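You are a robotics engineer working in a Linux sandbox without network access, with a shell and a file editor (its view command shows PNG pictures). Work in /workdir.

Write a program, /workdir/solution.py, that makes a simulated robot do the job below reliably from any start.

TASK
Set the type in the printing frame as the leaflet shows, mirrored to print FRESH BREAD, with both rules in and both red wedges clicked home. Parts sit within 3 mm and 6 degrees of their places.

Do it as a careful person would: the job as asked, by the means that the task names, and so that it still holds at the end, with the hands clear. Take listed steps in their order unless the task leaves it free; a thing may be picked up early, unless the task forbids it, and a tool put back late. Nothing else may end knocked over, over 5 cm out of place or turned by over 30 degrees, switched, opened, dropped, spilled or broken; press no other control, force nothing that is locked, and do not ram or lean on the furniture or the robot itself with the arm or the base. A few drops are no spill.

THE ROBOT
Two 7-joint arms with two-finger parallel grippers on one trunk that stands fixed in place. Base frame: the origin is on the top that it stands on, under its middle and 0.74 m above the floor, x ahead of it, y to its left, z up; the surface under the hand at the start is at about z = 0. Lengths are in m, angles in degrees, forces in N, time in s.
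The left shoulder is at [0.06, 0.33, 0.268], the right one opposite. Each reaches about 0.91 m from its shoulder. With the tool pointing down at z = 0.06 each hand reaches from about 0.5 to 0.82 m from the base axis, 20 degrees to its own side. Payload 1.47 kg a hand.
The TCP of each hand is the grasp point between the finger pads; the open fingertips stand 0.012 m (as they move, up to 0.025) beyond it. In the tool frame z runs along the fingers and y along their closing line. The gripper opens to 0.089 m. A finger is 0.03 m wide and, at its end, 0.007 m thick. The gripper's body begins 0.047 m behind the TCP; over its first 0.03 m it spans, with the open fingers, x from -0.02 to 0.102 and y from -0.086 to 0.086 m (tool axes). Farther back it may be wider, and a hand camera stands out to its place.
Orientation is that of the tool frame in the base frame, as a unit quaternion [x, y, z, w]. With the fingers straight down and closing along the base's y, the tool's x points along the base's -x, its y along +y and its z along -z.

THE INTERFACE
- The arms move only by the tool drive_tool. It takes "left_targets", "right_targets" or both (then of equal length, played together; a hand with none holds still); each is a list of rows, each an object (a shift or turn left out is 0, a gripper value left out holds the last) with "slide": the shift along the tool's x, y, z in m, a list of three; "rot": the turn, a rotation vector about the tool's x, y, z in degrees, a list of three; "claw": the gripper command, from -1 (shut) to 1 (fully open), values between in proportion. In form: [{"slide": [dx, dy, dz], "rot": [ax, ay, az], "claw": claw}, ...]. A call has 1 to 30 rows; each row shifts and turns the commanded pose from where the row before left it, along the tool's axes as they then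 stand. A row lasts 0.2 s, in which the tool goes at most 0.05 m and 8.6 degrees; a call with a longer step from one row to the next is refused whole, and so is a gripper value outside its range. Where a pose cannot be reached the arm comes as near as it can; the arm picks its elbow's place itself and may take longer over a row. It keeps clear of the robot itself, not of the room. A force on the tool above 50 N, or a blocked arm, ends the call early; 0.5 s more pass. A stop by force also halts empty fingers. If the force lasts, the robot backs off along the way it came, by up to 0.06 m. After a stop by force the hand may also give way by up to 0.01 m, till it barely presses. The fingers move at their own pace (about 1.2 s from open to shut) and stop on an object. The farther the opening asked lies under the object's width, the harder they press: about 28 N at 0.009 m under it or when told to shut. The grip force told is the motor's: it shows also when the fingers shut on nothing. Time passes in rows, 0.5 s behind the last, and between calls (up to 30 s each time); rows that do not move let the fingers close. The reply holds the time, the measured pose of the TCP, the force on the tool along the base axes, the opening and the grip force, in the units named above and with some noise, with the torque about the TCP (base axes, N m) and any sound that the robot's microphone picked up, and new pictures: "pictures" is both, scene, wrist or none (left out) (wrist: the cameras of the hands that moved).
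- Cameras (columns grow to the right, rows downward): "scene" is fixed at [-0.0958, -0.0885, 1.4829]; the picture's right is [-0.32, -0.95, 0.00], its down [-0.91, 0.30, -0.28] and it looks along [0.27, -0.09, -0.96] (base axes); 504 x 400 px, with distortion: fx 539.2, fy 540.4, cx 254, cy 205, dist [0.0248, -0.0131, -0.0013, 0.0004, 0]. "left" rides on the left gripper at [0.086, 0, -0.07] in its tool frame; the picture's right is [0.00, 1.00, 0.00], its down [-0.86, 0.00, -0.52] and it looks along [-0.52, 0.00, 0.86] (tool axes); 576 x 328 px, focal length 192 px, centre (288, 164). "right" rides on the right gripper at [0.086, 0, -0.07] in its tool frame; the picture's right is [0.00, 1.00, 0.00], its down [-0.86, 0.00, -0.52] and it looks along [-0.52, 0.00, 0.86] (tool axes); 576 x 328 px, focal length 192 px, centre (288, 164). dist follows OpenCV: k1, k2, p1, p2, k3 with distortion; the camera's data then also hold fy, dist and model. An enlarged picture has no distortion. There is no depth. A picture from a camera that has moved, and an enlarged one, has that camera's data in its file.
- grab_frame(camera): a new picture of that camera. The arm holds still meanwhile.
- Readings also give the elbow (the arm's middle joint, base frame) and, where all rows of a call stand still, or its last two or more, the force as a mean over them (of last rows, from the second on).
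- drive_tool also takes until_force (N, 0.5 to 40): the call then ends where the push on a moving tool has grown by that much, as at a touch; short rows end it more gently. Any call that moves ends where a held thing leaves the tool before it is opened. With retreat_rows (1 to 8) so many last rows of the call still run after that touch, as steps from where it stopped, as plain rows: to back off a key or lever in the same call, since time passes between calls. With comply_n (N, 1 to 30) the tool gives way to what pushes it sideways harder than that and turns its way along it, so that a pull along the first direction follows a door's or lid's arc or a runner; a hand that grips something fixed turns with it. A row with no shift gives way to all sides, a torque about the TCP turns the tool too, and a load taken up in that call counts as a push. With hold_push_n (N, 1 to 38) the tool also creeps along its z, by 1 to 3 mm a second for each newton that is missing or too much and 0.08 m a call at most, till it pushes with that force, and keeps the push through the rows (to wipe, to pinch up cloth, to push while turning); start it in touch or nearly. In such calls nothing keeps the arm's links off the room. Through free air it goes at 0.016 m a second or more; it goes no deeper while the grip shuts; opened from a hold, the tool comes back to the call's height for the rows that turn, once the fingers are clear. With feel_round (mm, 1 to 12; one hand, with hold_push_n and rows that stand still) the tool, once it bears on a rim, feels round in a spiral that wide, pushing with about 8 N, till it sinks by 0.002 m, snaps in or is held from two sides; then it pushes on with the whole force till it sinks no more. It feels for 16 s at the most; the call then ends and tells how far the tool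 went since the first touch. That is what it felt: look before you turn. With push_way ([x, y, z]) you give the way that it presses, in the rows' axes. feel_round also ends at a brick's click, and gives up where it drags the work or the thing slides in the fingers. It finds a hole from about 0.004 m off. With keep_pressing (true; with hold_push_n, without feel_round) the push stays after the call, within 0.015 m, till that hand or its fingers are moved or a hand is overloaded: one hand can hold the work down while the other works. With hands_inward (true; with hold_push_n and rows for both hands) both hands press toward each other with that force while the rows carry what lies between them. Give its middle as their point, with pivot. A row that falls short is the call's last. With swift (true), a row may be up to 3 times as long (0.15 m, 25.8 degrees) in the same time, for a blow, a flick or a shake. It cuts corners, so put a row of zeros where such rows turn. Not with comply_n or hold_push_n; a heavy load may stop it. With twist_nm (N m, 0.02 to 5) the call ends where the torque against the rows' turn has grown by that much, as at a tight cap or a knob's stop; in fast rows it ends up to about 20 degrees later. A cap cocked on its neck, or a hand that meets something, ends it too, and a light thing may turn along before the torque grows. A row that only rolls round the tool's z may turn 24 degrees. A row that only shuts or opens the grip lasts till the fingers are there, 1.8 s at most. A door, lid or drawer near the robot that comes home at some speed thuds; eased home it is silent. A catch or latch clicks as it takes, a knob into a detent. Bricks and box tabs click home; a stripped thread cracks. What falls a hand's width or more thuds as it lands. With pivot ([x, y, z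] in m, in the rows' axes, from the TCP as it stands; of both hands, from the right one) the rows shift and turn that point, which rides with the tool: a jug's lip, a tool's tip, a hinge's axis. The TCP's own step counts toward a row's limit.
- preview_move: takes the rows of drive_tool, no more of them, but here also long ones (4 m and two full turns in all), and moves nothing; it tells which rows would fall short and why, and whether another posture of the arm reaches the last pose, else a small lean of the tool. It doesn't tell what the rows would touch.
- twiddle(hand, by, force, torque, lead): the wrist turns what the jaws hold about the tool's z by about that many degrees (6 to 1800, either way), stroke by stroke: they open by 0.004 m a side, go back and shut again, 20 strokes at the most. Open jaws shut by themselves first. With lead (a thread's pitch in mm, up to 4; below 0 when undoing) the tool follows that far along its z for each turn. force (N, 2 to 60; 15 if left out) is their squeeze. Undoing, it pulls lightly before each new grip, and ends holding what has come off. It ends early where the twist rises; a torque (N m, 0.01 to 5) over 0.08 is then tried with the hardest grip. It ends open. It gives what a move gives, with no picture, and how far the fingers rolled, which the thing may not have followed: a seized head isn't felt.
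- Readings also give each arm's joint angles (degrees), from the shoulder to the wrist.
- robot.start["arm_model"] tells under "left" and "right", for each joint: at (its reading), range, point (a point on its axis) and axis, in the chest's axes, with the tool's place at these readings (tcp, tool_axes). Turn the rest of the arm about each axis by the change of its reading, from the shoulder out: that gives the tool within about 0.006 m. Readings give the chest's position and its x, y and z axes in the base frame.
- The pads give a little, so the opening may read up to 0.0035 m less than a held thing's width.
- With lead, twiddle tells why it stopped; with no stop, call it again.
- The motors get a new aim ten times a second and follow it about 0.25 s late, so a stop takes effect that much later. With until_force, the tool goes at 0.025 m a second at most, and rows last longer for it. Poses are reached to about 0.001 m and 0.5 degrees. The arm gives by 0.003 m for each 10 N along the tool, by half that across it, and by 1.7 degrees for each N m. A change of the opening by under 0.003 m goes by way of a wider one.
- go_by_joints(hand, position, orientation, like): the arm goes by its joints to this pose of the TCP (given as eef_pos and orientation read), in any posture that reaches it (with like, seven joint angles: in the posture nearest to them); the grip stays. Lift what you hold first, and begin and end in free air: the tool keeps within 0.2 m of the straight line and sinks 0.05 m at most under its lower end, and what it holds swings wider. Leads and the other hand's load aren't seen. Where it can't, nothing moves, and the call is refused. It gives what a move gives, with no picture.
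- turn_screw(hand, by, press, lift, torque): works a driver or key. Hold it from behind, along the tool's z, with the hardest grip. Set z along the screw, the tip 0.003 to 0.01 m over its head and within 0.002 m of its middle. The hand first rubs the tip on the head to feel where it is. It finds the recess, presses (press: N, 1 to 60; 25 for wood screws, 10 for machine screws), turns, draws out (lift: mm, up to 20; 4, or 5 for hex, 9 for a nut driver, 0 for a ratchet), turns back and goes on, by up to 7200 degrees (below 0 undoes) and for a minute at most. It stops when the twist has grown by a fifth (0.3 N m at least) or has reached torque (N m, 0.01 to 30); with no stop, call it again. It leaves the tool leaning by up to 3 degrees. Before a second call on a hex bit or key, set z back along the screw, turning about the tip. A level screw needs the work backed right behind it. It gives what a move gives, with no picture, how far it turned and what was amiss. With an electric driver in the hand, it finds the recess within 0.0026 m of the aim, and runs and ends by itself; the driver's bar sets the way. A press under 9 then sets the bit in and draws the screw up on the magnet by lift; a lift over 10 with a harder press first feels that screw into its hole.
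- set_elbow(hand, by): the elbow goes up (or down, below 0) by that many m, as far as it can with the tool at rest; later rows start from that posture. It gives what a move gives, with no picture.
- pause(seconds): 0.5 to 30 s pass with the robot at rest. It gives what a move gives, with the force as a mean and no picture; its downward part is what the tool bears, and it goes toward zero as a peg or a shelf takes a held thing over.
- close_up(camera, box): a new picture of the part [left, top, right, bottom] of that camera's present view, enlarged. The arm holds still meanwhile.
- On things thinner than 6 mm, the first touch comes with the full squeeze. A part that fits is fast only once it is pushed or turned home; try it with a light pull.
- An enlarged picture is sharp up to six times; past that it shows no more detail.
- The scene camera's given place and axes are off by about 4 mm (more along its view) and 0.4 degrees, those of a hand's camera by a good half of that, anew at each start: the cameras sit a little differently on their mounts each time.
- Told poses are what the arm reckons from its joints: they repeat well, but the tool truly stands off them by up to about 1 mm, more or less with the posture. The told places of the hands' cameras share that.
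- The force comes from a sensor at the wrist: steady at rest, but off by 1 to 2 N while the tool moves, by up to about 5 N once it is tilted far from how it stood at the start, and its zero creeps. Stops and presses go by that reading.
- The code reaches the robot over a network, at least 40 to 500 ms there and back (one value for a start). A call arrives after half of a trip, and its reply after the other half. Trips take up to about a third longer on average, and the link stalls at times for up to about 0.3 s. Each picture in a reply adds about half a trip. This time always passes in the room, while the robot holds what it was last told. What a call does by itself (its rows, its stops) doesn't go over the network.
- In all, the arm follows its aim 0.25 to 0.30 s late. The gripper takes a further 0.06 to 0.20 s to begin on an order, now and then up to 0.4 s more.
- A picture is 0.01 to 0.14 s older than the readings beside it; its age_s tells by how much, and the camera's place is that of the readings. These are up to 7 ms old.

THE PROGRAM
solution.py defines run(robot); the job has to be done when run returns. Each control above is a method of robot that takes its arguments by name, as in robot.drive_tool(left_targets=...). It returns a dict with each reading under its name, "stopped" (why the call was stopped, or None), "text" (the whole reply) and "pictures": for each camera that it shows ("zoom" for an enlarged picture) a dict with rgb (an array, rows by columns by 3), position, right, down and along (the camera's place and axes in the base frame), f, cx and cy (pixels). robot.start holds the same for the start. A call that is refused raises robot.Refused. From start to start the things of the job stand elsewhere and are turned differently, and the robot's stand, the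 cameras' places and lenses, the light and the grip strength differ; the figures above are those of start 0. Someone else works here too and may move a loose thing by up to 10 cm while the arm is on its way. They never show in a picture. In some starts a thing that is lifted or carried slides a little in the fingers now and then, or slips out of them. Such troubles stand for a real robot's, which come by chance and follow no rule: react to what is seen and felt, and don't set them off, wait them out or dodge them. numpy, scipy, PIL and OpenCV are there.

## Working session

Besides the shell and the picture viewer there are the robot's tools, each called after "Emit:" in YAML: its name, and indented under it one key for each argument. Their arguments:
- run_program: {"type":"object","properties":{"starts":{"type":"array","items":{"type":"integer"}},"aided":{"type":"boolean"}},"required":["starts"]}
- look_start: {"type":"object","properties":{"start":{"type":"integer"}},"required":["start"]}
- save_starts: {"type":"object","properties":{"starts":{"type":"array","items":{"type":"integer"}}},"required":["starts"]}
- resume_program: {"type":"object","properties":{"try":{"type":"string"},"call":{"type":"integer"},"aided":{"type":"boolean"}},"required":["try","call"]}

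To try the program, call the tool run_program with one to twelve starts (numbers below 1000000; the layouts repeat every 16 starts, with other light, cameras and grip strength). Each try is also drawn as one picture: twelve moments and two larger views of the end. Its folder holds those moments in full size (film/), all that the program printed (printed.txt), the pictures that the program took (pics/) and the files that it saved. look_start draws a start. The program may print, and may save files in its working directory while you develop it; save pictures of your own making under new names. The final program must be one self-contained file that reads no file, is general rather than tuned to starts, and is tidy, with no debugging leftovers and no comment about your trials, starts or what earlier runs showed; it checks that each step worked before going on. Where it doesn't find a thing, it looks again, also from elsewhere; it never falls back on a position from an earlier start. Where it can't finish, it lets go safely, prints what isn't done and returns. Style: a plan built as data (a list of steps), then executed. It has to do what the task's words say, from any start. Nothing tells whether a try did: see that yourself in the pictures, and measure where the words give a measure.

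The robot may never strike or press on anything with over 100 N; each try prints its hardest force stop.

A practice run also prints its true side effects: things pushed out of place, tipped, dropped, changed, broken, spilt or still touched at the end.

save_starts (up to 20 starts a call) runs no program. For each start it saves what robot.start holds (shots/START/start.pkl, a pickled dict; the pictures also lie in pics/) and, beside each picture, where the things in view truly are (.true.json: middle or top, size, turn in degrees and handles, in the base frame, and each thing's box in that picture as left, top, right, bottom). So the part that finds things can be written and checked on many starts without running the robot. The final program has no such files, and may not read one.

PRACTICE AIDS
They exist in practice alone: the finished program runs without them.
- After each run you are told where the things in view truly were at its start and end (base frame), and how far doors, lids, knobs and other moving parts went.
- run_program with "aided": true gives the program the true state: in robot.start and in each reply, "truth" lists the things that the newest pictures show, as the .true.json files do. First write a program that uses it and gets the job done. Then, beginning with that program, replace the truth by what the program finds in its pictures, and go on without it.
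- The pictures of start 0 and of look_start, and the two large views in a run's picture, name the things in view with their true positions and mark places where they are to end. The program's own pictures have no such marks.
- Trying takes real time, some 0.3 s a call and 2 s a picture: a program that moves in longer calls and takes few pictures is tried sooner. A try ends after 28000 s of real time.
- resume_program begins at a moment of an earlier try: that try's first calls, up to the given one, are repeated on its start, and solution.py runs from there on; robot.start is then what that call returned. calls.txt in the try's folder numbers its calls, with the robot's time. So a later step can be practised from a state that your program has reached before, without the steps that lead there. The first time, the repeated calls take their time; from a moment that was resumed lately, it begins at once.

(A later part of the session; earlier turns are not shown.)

```bash
cd /workdir/dev; cat p4_arm.py p2_geom.py
```

```text
# ---------------------------------------------------------------- the arms

DOWN = np.diag([-1.0, 1.0, -1.0, 1.0])      # the tool pointing down, closing along y
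WIDEST = 0.0888
BEARING, RADIUS, HEIGHT, TWIST = range(4)   # the first entries of a stance; three of lean follow


class Trouble(Exception):
    """Something did not go as it should, maybe leaving a part astray about some spot."""

    def __init__(self, message, spot=None):
        super().__init__(message)
        self.spot = spot


class Lost(Trouble):
    """A part is nowhere to be seen."""


def gap_between(a, b):
    """How far two poses lie apart, in m and in degrees."""
    step = offset_of(inverse(a) @ b)
    return float(np.linalg.norm(step[:3])), float(np.degrees(np.linalg.norm(step[3:])))


def rows_along(poses, stride, turn=8.0):
    """The rows of drive_tool that lead straight from each pose to the next."""
    rows = []
    for a, b in zip(poses, poses[1:]):
        length, angle = gap_between(a, b)
        count = int(max(1, np.ceil(length / stride), np.ceil(angle / turn)))
        between = [nudge(offset_of(inverse(a) @ b) * i / count) for i in range(count + 1)]
        steps = [offset_of(inverse(p) @ q) for p, q in zip(between, between[1:])]
        rows += [{'slide': step[:3].tolist(), 'rot': np.degrees(step[3:]).tolist()} for step in steps]
    return rows


class Arm:
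    """One arm with its readings, its moves and its camera."""

    def __init__(self, robot, side):
        self.robot, self.side = robot, side
        self.sign = 1 if side == 'left' else -1
        self.shoulder = np.array(robot.start['arm_model'][side]['point'][0][:2])
        self.clicked = False        # whether a click was heard since this was last cleared
        self.note(robot.start)
        self.plain = robot.start['pictures'][side]
        self.camera = inverse(self.tool) @ View(self.plain).told
        self.size = np.array(self.plain['rgb'].shape[1::-1])
        self.mount = np.eye(4)      # how the camera sits off its told place
        self.load = None            # the part in the fingers, with its pose in the tool frame

    def note(self, reply):
        self.reply = reply
        self.tool = pose_of(reply[self.side + '_eef_pos'])
        self.tool[:3, :3] = Rotation.from_quat(reply[self.side + '_orientation']).as_matrix()
        self.opening = reply[self.side + '_grip_width']
        self.clicked |= any(line.startswith('heard') and ('snap' in line or 'click' in line)
                            for line in reply.get('text', '').splitlines())
        joints = reply[self.side + '_joint angles']
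        self.roll = self.sign * joints[6]
        self.swivel = abs(joints[2])        # how far the elbow has wandered out of the arm's upright plane

    def stance(self, tool=None):
        """A tool pose as bearing and radius from the shoulder, height, twist against the bearing, and lean."""
        near = self.roll if tool is None else 0.0
        tool = self.tool if tool is None else tool
        x, y = tool[:2, 3] - self.shoulder
        bearing, yaw = np.degrees(np.arctan2(y, x)), yaw_of(tool)
        lean = offset_of(inverse(pose_of(yaw=yaw) @ DOWN) @ tool)[3:]
        return np.r_[bearing, np.hypot(x, y), tool[2, 3], near + wrap(yaw - bearing - 180 - near), np.degrees(lean)]

    def tool_at(self, stance):
        bearing, radius, height, twist, *lean = stance
        spot = carry(pose_of((*self.shoulder, height), bearing), (radius, 0, 0))
        return pose_of(spot, bearing + 180 + twist) @ DOWN @ nudge(np.r_[0, 0, 0, np.radians(lean)])

    def swing(self, stances):
        """The tool poses on the way through some stances, the first left out; closer together with a load."""
        stride, turn = (0.025, 6.0) if self.load else (0.04, 7.5)
        poses = []
        for a, b in zip(stances, stances[1:]):
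            change = b - a
            length = np.linalg.norm([np.radians(change[BEARING]) * max(a[RADIUS], b[RADIUS]), *change[1:3]])
            angle = np.linalg.norm([change[BEARING] + change[TWIST], *change[4:]])
            count = int(np.ceil(max(length / stride, angle / turn, abs(change[TWIST]) / (1.5 * turn))))
            poses += [self.tool_at(a + change * (i + 1) / count) for i in range(count)]
        return poses

    def drive(self, rows, **options):
        """Plays rows; tells whether they ran to their end."""
        for first in range(0, len(rows), 30):
            self.note(self.robot.drive_tool(**{self.side + '_targets': rows[first:first + 30]}, **options))
            if self.reply['stopped']:
                return False
        return True

    def follow(self, poses, stride=0.048, **options):
        return self.drive(rows_along([self.tool, *poses], stride), **options)

    def rise(self, height):
        self.follow([shifted(self.tool, (0, 0, height))], 0.008)

    def settle(self, tool, slack=(0.001, 0.001, 0.001, 0.6), tries=3):
        """Works off what the joints' play leaves of the way to a pose, along the tool's x, y, z and in turn."""
        limits = np.r_[slack[:3], np.radians([0.6, 0.6, slack[3]])]
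        for _ in range(tries):
            error = offset_of(inverse(self.tool) @ tool)
            if (np.abs(error) <= limits).all():
                break
            self.follow([self.tool @ nudge(np.where(np.abs(error) > 0.6 * limits, 0.7 * error, 0))], 0.004)

    def reaches(self, poses):
        """Whether the arm could go through these poses from where it is."""
        keep = np.unique(np.linspace(0, len(poses) - 1, 30).round().astype(int))
        rows = rows_along([self.tool] + [poses[i] for i in keep], 4.0, 180.0)
        try:
            return 'short' not in self.robot.preview_move(**{self.side + '_targets': rows})['text']
        except self.robot.Refused:
            return False

    def straighten(self):
        """Brings the elbow back over the line from the shoulder to the hand, which stays where it is."""
        bearing, _, _, twist = self.stance()[:4]
        try:
            self.note(self.robot.go_by_joints(
                hand=self.side, position=self.tool[:3, 3].tolist(),
                orientation=Rotation.from_matrix(self.tool[:3, :3]).as_quat().tolist(),
                like=[-self.sign * bearing, -20, 0, 115, 0, 90, self.sign * twist]))
        except self.robot.Refused:
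            pass        # the arm can go on working as it stands

    def open_to(self, opening):
        self.drive([{'claw': float(np.clip(2 * opening / WIDEST - 1, -1, 1))}])

    def boxes(self, tool, opening):
        """The room that the gripper, its load and the forearm take."""
        wrist = carry(tool, (0, 0, -0.25))
        x, y = self.shoulder - wrist[:2]
        forearm = box(pose_of(wrist, np.degrees(np.arctan2(y, x))), (-0.04, -0.06, -0.045), (0.3, 0.06, 0.05))
        load = [part_box(self.load.kind, tool @ self.load.pose)] if self.load else []
        return gripper_boxes(tool, opening) + load, forearm

    def outlook(self, screens=()):
        """The camera's present view, for working out where things will show."""
        view = View(self.plain, screens=gripper_boxes(self.tool, self.opening)[:-1] + list(screens))
        view.camera = self.tool @ self.camera @ self.mount
        return view

    def enlarge(self, window, screens=()):
        reply = self.robot.close_up(camera=self.side, box=[int(round(edge)) for edge in window])
        return View(reply['pictures']['zoom'], self.mount, self.outlook(screens).screens)

    def look(self, points, screens=()):
        """An enlarged picture of the part of the camera's view that holds these points."""
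        pixels = np.clip(self.outlook().project(points), 0, self.size)
        span = self.size * np.clip((np.ptp(pixels, axis=0) / self.size).max(), 1 / 6, 1)
        low = np.clip((pixels.min(0) + pixels.max(0) - span) / 2, 0, self.size - span)
        return self.enlarge(np.r_[low, low + span], screens)

# ---------------------------------------------------------------- geometry


def wrap(angle):
    return (angle + 180) % 360 - 180


def unit(v):
    v = np.asarray(v, float)
    return v / np.maximum(np.linalg.norm(v, axis=-1, keepdims=True), 1e-12)


def pose_of(position=(0, 0, 0), yaw=0.0, pitch=0.0, roll=0.0):
    pose = np.eye(4)
    pose[:3, :3] = Rotation.from_euler('ZYX', [yaw, pitch, roll], degrees=True).as_matrix()
    pose[:3, 3] = position
    return pose


def nudge(step):
    """The pose for three shifts and a rotation vector in radians."""
    pose = np.eye(4)
    pose[:3, :3] = Rotation.from_rotvec(step[3:6]).as_matrix()
    pose[:3, 3] = step[:3]
    return pose


def offset_of(pose):
    """The inverse of nudge."""
    return np.r_[pose[:3, 3], Rotation.from_matrix(pose[:3, :3]).as_rotvec()]


def inverse(pose):
    return np.linalg.inv(pose)


def carry(pose, points):
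    return np.asarray(points, float) @ pose[:3, :3].T + pose[:3, 3]


def shifted(pose, shift):
    """The pose moved along the base axes."""
    return pose_of(shift) @ pose


def yaw_of(pose):
    return np.degrees(np.arctan2(-pose[0, 1], pose[1, 1]))


def tilt_of(pose):
    return np.degrees(np.arccos(np.clip(pose[2, 2], -1, 1)))


def distance(a, b):
    """Level distance between two poses or points."""
    a, b = (np.asarray(p)[:2, 3] if np.ndim(p) == 2 else np.asarray(p)[:2] for p in (a, b))
    return float(np.linalg.norm(a - b))


def box(pose, low, high):
    """A box as a pose at its middle and half its sizes."""
    low, high = np.asarray(low, float), np.asarray(high, float)
    middle = pose.copy()
    middle[:3, 3] = carry(pose, (low + high) / 2)
    return middle, np.abs(high - low) / 2


def corners(a_box):
    return carry(a_box[0], np.array(list(product((-1, 1), repeat=3))) * a_box[1])


def hidden(eye, points, boxes, margin=0.0):
    """Which points lie behind any of the boxes, seen from the eye."""
    result = np.zeros(len(points), bool)
    for middle, half in boxes:
        start = (eye - middle[:3, 3]) @ middle[:3, :3]
        way = (points - eye) @ middle[:3, :3] + 1e-12
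        a, b = (-half - margin - start) / way, (half + margin - start) / way
        enter, leave = np.minimum(a, b).max(1), np.maximum(a, b).min(1)
        result |= (enter < leave) & (enter < 1) & (leave > 0)
    return result


def clearance(boxes, others):
    """The least gap between two sets of boxes, along separating axes; below 0 where they meet."""
    if not boxes or not others:
        return 1.0
    (a, ha), (b, hb) = (map(np.array, zip(*group)) for group in (boxes, others))
    ua, ub = np.broadcast_arrays(a[:, None, :3, :3].swapaxes(2, 3), b[None, :, :3, :3].swapaxes(2, 3))
    crossed = np.cross(ua[:, :, :, None], ub[:, :, None]).reshape(len(a), len(b), 9, 3)
    axes = unit(np.concatenate([ua, ub, crossed + 1e-9], 2))
    apart = np.abs(np.einsum('ijkx,ijx->ijk', axes, a[:, None, :3, 3] - b[None, :, :3, 3]))
    reach_a = (np.abs(axes @ ua.swapaxes(2, 3)) * ha[:, None, None]).sum(3)
    reach_b = (np.abs(axes @ ub.swapaxes(2, 3)) * hb[None, :, None]).sum(3)
    return float((apart - reach_a - reach_b).max(2).min())


def rectangle(left, right, near, far):
    return np.array([[left, near], [right, near], [right, far], [left, far]])


def centred(width, depth):
    return rectangle(-width / 2, width / 2, -depth / 2, depth / 2)


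def along_loops(loops, z, spacing, least=1):
    """Points along level closed loops, the loops' direction there and the normal to their right."""
    points, ways = [], []
    for loop in loops:
        for a, b in zip(loop, np.roll(loop, -1, 0)):
            count = max(least, int(np.linalg.norm(b - a) / spacing))
            for t in (np.arange(count) + 1) / (count + 1):
                points.append(np.r_[a + t * (b - a), z])
                ways.append(np.r_[unit(b - a), 0])
    ways = np.array(ways)
    return np.array(points), ways, np.cross(ways, [0, 0, 1])


def fingertip(opening):
    """How far the fingertips stand beyond the TCP."""
    return float(np.interp(opening, [0, 0.011, 0.022, 0.036, 0.047, 0.058, 0.089],
                           [0.0242, 0.025, 0.025, 0.0244, 0.0232, 0.0212, 0.012]))


def finger_boxes(tool, opening):
    tip, inner = fingertip(opening), opening / 2
    sections = [(0.012, inner, inner + 0.007, tip - 0.004, tip),
                (0.015, inner, inner + 0.007, tip - 0.017, tip - 0.004),
                (0.015, inner, inner + 0.012, tip - 0.036, tip - 0.017),
                (0.016, inner, inner + 0.026, tip - 0.052, tip - 0.036),
                (0.020, 0.02, inner + 0.042, -0.085, tip - 0.052)]
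    return [box(tool, (-x, side * y0, z0), (x, side * y1, z1))
            for x, y0, y1, z0, z1 in sections for side in (-1, 1)]


def palm_box(tool):
    return box(tool, (-0.04, -0.055, -0.25), (0.04, 0.055, -0.066))


def gripper_boxes(tool, opening):
    camera = box(tool, (0.04, -0.026, -0.12), (0.104, 0.026, -0.05))
    return finger_boxes(tool, opening) + [palm_box(tool), camera]


def part_box(kind, pose):
    width, depth, height = SIZES[kind]
    top = height + (0 if kind == 'wedge' else RELIEF)
    return box(pose, (-width / 2, -depth / 2, 0), (width / 2, depth / 2, top))


FACES = {'foot': pose_of(), 'left side': pose_of(pitch=-90), 'right side': pose_of(pitch=90),
         'near end': pose_of(roll=90), 'far end': pose_of(roll=-90), 'top': pose_of(pitch=180)}


def face_of(pose):
    """The face that a part lies on."""
    return max(FACES, key=lambda face: FACES[face][2, :3] @ pose[2, :3])


def better_faces(kind, face):
    """The faces a quarter turn nearer to upright. A rule, too long to hold by its ends, has to stand on one."""
    if face == 'top' or (kind == 'rule' and face.endswith('end')):
        return ['left side', 'right side'] + ([] if kind == 'rule' else ['near end', 'far end'])
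    return [] if face == 'foot' else ['foot']


@lru_cache(None)
def laid(kind, face):
    """A part lying on one of its faces at the origin: its pose, and its sizes along the base axes."""
    tips = corners(part_box(kind, FACES[face]))
    low, high = tips.min(0), tips.max(0)
    return shifted(FACES[face], (*-(low + high)[:2] / 2, -low[2])), high - low


def footing(kind, pose):
    """The pose of the patch of ground that a part lies on."""
    return pose @ inverse(laid(kind, face_of(pose))[0])


def levelled(kind, pose):
    """The pose of a part, without a tilt too small to be told from none."""
    ground = footing(kind, pose)
    return pose if tilt_of(ground) > 3.5 else pose_of(ground[:3, 3], yaw_of(ground)) @ inverse(ground) @ pose


def frame_box(frame):
    width, depth, height = FRAME_SIZE
    return box(frame, (-width / 2, -depth / 2, 0), (width / 2, depth / 2, height))


def leaflet_box(foot):
    width, height, lean = LEAFLET
    return box(foot @ pose_of(roll=-lean), (-width / 2 - 0.015, -0.005, 0), (width / 2 + 0.015, 0.14, height))
```

```bash
cd /workdir; ls runs/021_*; ls runs/021_111* 2>/dev/null | head -30; for d in runs/021*; do echo $d; done; cat start0/pics/000_scene.json | head -50
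```

```text
runs/021_start106:
calls.txt
dump.pkl
film
film.png
log.txt
pics
printed.txt
solution.py

runs/021_start107:
calls.txt
dump.pkl
film
film.png
log.txt
pics
printed.txt
solution.py

runs/021_start108:
calls.txt
dump.pkl
film
film.png
log.txt
pics
printed.txt
solution.py

runs/021_start109:
calls.txt
dump.pkl
film
film.png
log.txt
pics
printed.txt
solution.py

runs/021_start110:
calls.txt
dump.pkl
film
film.png
log.txt
pics
printed.txt
solution.py

runs/021_start111:
calls.txt
dump.pkl
film
film.png
log.txt
pics
printed.txt
solution.py
runs/021_start106
runs/021_start107
runs/021_start108
runs/021_start109
runs/021_start110
runs/021_start111
{"position": [-0.0958, -0.0885, 1.4829], "right": [-0.3152, -0.949, 0.0], "down": [-0.9102, 0.3023, -0.2831], "along": [0.2687, -0.0892, -0.9591], "f": 539.2, "cx": 254.0, "cy": 205.0, "fy": 540.4, "dist": [0.0248, -0.0131, -0.0013, 0.0004, 0], "model": "radial", "age_s": 0.105}
```

```bash
cd /workdir/dev; cat p3_vision.py | sed -n 300,546p
```

```text
    plane = np.stack(np.broadcast_arrays(ticks[None], ticks[:, None], 0.0), -1)
    names, masks, shades = [], [], []
    for kind in [*GLYPHS, 'rule']:
        half = np.minimum(np.array(SIZES[kind][:2]) / 2, 0.024)
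        for yaw in np.arange(0, 180, step * 2500) if kind == 'rule' else np.arange(0, 360, step * 5000):
            points = carry(pose_of(yaw=-yaw), plane)
            mask, wood = (cv2.resize(layer.astype(np.float32), (side, side), interpolation=cv2.INTER_AREA)
                          for layer in ((np.abs(points[..., :2]) < half).all(-1), ~inked(kind, points)))
            shade = wood - np.average(wood, weights=mask)
            names.append((kind, yaw))
            masks.append(mask.ravel() / mask.sum())
            shades.append((mask * shade).ravel() / np.sqrt(mask.sum() * (mask * shade ** 2).sum()))
    return side, names, np.array(masks).T, np.array(shades).T


def correlate(rgb, wanted, step):
    """How well each template fits at each wanted pixel of a top view."""
    side, _, masks, shades = templates(step)
    padded = np.pad(warmth(rgb), side // 2, mode='edge')
    patches = np.lib.stride_tricks.sliding_window_view(padded, (side, side))[wanted].reshape(-1, side * side)
    return patches @ shades / np.sqrt(np.maximum(patches ** 2 @ masks - (patches @ masks) ** 2, 0) + 0.03 ** 2)


def match_type(view, spot, reach=0.015):
    """The likeliest letters or rule near a spot, as (score, kind, pose), best first."""
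    step = 0.0015
    rgb, points = view.flatten(pose_of(spot + [0, 0, 0.0215]), (reach + 0.026,) * 2, step)
    wanted = np.linalg.norm(points[..., :2] - spot[:2], axis=-1) < reach
    scores = correlate(rgb, wanted, step)
    best = {}
    for index in np.argsort(-scores.max(0))[:60]:
        kind, yaw = templates(step)[1][index]
        x, y, _ = points[wanted][scores[:, index].argmax()]
        best.setdefault(kind, (float(scores[:, index].max()), kind, pose_of((x, y, spot[2]), yaw)))
    return list(best.values())


def read_letter(view, matches):
    """Fits the best matches both ways up; returns the best (likeness, kind, pose, support)."""
    readings = []
    for score, kind, guess in matches[:3]:
        if kind != 'rule' and score > max(0.4, matches[0][0] - 0.15):
            for flip in (0, 180) if kind in 'SH' else (0,):
                pose, support = fit(view, kind, guess @ pose_of(yaw=flip), RESTING)
                readings.append((likeness(view, kind, pose), kind, pose, support))
    return max(readings, key=lambda reading: reading[0], default=(0.0, None, None, 0.0))


def blobs(mask, points, least, step):
    """The level rectangles round the patches of a mask, as (middle, length, width, yaw), largest first."""
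    count, labels, stats, _ = cv2.connectedComponentsWithStats(mask.astype(np.uint8))
    result = []
    for label in 1 + np.argsort(-stats[1:, cv2.CC_STAT_AREA]):
        if stats[label, cv2.CC_STAT_AREA] * step ** 2 >= least:
            middle, (a, b), yaw = cv2.minAreaRect(points[labels == label][:, :2].astype(np.float32) * 1000)
            result.append((np.array(middle) / 1000, max(a, b) / 1000, min(a, b) / 1000, yaw + 90 * (b > a)))
    return result


def top_view(view, middle, half, step, z):
    """The picture laid flat at a height: colours, their places, and which of them are in sight."""
    rgb, points = view.flatten(pose_of((middle[0], middle[1], z)), half, step)
    return rgb, points, view.sees(points.reshape(-1, 3), margin=0.002).reshape(points.shape[:2])


def spots_in(view, middle, half):
    """Places that look like a wedge ('wedge') or like a letter or rule ('type'), the clearest first."""
    step = 0.0025
    rgb, points, seen = top_view(view, middle, np.add(half, 0.03), step, 0.0235)
    warm = warmth(rgb)
    busy = cv2.blur(np.abs(warm - cv2.blur(warm, (5, 5))), (7, 7)) > 0.01
    wanted = busy & (cv2.erode(seen.astype(np.uint8), np.ones((11, 11), np.uint8), borderValue=0) > 0)
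    scores = np.zeros(wanted.shape, np.float32)
    scores[wanted] = correlate(rgb, wanted, step).max(1, initial=0)
    peaks = (scores >= cv2.dilate(scores, np.ones((15, 15), np.uint8))) & (scores > 0.55)
    return ([('wedge', np.r_[blob[0], 0.0235]) for blob in blobs((redness(rgb) > 0.36) & seen, points, 4e-4, step)]
            + [('type', point) for point in points[peaks][np.argsort(-scores[peaks])]])


def read_wedge(view, spot):
    """The wedge near a spot, as (pose, support), or None."""
    step = 0.0007
    rgb, points, seen = top_view(view, spot, (0.06, 0.06), step, spot[2] + 0.013)
    patches = [blob for blob in blobs((redness(rgb) > 0.36) & seen, points, 4e-4, step)
               if distance(blob[0], spot) < 0.025 and blob[1] < 0.075]
    if not patches:
        return None
    middle, _, _, yaw = patches[0]
    fits = [fit(view, 'wedge', pose_of((*middle, spot[2]), yaw + turn), (0.01, 0.01, 0.003, 2, 2, 30),
                (0.008, 0.005, 0.003, 0.002, 0.001)) for turn in range(0, 180, 30)]
    return max(fits, key=lambda result: result[1])


def read_rule(view, stretch):
    """Follows a stretch of rule to both its ends; returns (likeness, pose, support)."""
    length, width, height = SIZES['rule']
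    step = 0.001
    rgb, points = view.flatten(stretch @ pose_of((0, 0, height + 0.002)), (length + 0.01, 0.025), step)
    seen = view.sees(points.reshape(-1, 3)).reshape(points.shape[:2])
    shade = rgb[..., 0] - 0.7 * rgb[..., 2]
    best = (-np.inf, stretch)
    for yaw in np.arange(-5, 5.1, 1.0):
        turn = cv2.getRotationMatrix2D((shade.shape[1] // 2, shade.shape[0] // 2), yaw, 1)
        image, known = (cv2.warpAffine(a, turn, shade.shape[::-1]) for a in (shade, seen.astype(np.float32)))
        sides = np.roll(image, 4, 0), np.roll(image, -4, 0)
        stripe = np.clip(np.maximum(*sides) * 0.3 + np.minimum(*sides) * 0.7 - image, -10, 25) * known
        sums = cv2.blur(stripe, (int(STRIPE[0] / step), 1), borderType=cv2.BORDER_CONSTANT)
        row, column = np.unravel_index(sums[18:-18].argmax(), sums[18:-18].shape)
        if sums[row + 18, column] > best[0]:
            shift = (np.array([column, row + 18]) - np.array(shade.shape[::-1]) // 2) * step
            best = (sums[row + 18, column], stretch @ pose_of(yaw=yaw) @ pose_of((*shift, 0)))
    pose, support = best_fit(view, 'rule', best[1], (0.01, 0.01, 0.004, 2, 3, 5), SHIFTS)
    return likeness(view, 'rule', pose), pose, support


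def marks_in(view):
    """Yellow patches of about the size of the frame's mark."""
    step = 0.001
    rgb, points, seen = top_view(view, view.eye, (0.4, 0.4), step, FRAME_SIZE[2])
    return [(middle, yaw) for middle, length, width, yaw in blobs((yellowness(rgb) > 0.4) & seen, points, 1.2e-4, step)
            if 0.03 < length < 0.052 and width < 0.018]


def read_frame(view, middle, yaw):
    """The frame that a yellow mark belongs to, as (pose, support)."""
    behind = pose_of((0, -np.mean(FRAME_MARK[2:]), 0))
    fits = [fit(view, 'frame', pose_of((*middle, 0), yaw + turn) @ behind, (0.01, 0.01, 0.003, 0.3, 0.3, 5),
                (0.006, 0.005, 0.003, 0.002, 0.001)) for turn in (-3, 3, 177, 183)]
    return max(fits, key=lambda result: result[1])


def read_leaflet(view, frame):
    """The middle of the leaflet's foot, where pale paper meets the table behind the frame."""
    step, best = 0.002, (-np.inf, None)
    for yaw in np.arange(-12, 12.1, 1.5):
        area = frame @ pose_of((0, 0.26, 0), yaw)
        rgb, points = view.flatten(area, (0.36, 0.12), step)
        seen = view.sees(points.reshape(-1, 3)).reshape(points.shape[:2])
        pale = np.log(rgb[..., 0] + 10) - 2 * np.maximum(warmth(rgb) - 0.2, 0)
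        rise = np.clip(pale[4:] - pale[:-4], -0.25, 0.25) - 0.1
        sums = cv2.blur(rise * (seen[4:] & seen[:-4]), (int(LEAFLET[0] / step), 3), borderType=cv2.BORDER_CONSTANT)
        row, column = np.unravel_index(sums.argmax(), sums.shape)
        if sums[row, column] > best[0]:
            best = (float(sums[row, column]), pose_of((*points[row + 2, column, :2], 0), yaw_of(area)))
    return best


# ---------------------------------------------------------------- parts that have fallen over


def contrast(view, middle, half, step):
    """A top view with wood as 1, ink and red as -1 and the background as 0; its places, and which are in sight."""
    rgb, points, seen = top_view(view, middle, half, step, middle[2])
    level = np.median(woodness(rgb)[seen]) if seen.any() else 0.0
    shade = np.clip((woodness(view.rgb) - level) / 0.22, -1, 1).astype(np.float32)
    return view.flatten(pose_of(middle), half, step, shade)[0] * seen, points, seen


def lumps_in(view, middle, half, known):
    """Patches of bare wood outside the known boxes, which may be letters or rules that have fallen over."""
    step = 0.002
    shade, points, seen = contrast(view, np.r_[middle, 0.015], np.add(half, 0.03), step)
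    covered = hidden(view.eye, at_height(view.eye, points.reshape(-1, 3), 0.0), known, 0.002).reshape(seen.shape)
    wood = ((cv2.blur(shade, (3, 3)) > 0.35) & ~covered).astype(np.uint8)
    solid = cv2.morphologyEx(wood, cv2.MORPH_OPEN, np.ones((7, 7), np.uint8))
    return [('type', np.r_[blob[0], 0.015]) for blob in blobs(solid, points, 3e-4, step)]


def sketch(kind, pose, eye, middle, shape, step):
    """How a part would show in such a top view."""
    def outline(points):
        flat = (at_height(eye, carry(pose, points), middle[2]) - middle)[:, :2] / step
        return np.round((flat + (np.array(shape[::-1]) - 1) / 2) * 64).astype(np.int32) + 24

    height = SIZES[kind][2]
    layers = [([cv2.convexHull(outline(body_corners(kind)))], 0 if kind == 'wedge' else 200)]
    if kind != 'wedge':
        layers += [([outline(np.c_[loop, np.full(len(loop), height + z)]) for loop in ink_loops(kind)], 0)
                   for z in np.linspace(0.0005, RELIEF, 5)]
    image = np.full(np.multiply(shape, 4), 100, np.uint8)
    for loops, value in layers if carry(inverse(pose), eye)[2] > height else layers[::-1]:
        cv2.fillPoly(image, loops, value, shift=4)
    return cv2.resize(image, shape[::-1], interpolation=cv2.INTER_AREA).astype(np.float32) / 100 - 1


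def surroundings(image, step):
    """Where a sketch shows something, and a margin about it."""
    return cv2.dilate((image != 0).astype(np.uint8), np.ones((int(0.012 / step) | 1,) * 2, np.uint8))


def fit_sketch(views, kind, guess, height=0.004, rocking=1.0):
    """Moves a part from its guess until its sketches agree with the pictures; returns (likeness, pose)."""
    step, middle, targets = 0.0008, part_box(kind, guess)[0][:3, 3], []
    spread = np.r_[0.01, 0.01, height, np.radians([rocking, rocking, 30])]

    def pose_at(state):
        return pose_of(middle) @ nudge(state * spread) @ pose_of(-middle) @ guess

    def standard(image, mask):
        values = cv2.GaussianBlur(image, (0, 0), 1.2)[mask]
        return unit(values - values.mean())

    def misses(state):
        return np.concatenate([state / 22] + [
            standard(sketch(kind, pose_at(state), eye, middle, mask.shape, step), mask) - target
            for eye, mask, target in targets])

    for view in views:
        tips = at_height(view.eye, corners(part_box(kind, guess)), middle[2]) - middle
        shade, _, seen = contrast(view, middle, np.abs(tips[:, :2]).max(0) + 0.012, step)
        mask = (surroundings(sketch(kind, guess, view.eye, middle, shade.shape, step), step) > 0) & seen
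        if mask.sum() > 400:
            targets.append((view.eye, mask, standard(shade, mask)))
    if not targets:
        return 0.0, guess
    state = np.zeros(6)
    probes = np.diag(np.r_[0.0005, 0.0005, 0.001, np.radians([0.06 / max(SIZES[kind])] * 3)] / spread)
    for _ in range(7):
        slopes = np.column_stack([(misses(state + d) - misses(state - d)) / (2 * d.sum()) for d in probes])
        state = state - np.linalg.lstsq(slopes, misses(state), rcond=None)[0]
    return 1 - (misses(state) ** 2).sum() / (2 * len(targets)), pose_at(state)


def match_fallen(views, kind, spot, face):
    """The likeliest poses of a part that lies on some face near a spot of the ground, as (score, pose)."""
    lying, size = laid(kind, face)
    step, half, reach, turn = (0.002, 0.1, 0.07, 3) if kind == 'rule' else (0.0015, 0.043, 0.03, 10)
    middle, shape, matches = spot + [0, 0, size[2] / 2], (int(2 * half / step) | 1,) * 2, []
    shades = [contrast(view, middle, (half + reach,) * 2, step)[0] for view in views]
    for yaw in range(0, 360, turn):
        images = [sketch(kind, pose_of(spot, yaw) @ lying, view.eye, middle, shape, step) for view in views]
        scores = sum(np.nan_to_num(cv2.matchTemplate(shade, image, cv2.TM_CCOEFF, mask=surroundings(image, step)))
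                     / np.linalg.norm(image) for shade, image in zip(shades, images))
        _, score, _, place = cv2.minMaxLoc(scores)
        shift = (np.array(place) - (np.array(scores.shape) - 1) / 2) * step
        matches.append((score, yaw, pose_of(spot + np.r_[shift, 0], yaw) @ lying))
    return [(score, pose) for score, yaw, pose in matches
            if score == max(other for other, turned, _ in matches if abs(wrap(turned - yaw)) < 50)]


def read_fallen(views, kind, spot):
    """A part near a spot of the ground, on whichever face it lies and maybe leaning, as (likeness, pose)."""
    faces = {'rule': ('foot', 'near end'), 'wedge': ('foot', 'left side', 'near end', 'top')}.get(kind, FACES)
    matches = sorted((match for face in faces for match in match_fallen(views, kind, spot, face)), key=lambda m: -m[0])
    flat = sorted((fit_sketch(views, kind, pose) for _, pose in matches[:10]), key=lambda result: -result[0])
    leaning = max((fit_sketch(views, kind, pose, rocking=20) for _, pose in flat[:6]), key=lambda result: result[0])
    return leaning if leaning[0] > flat[0][0] + 0.03 else flat[0]
```

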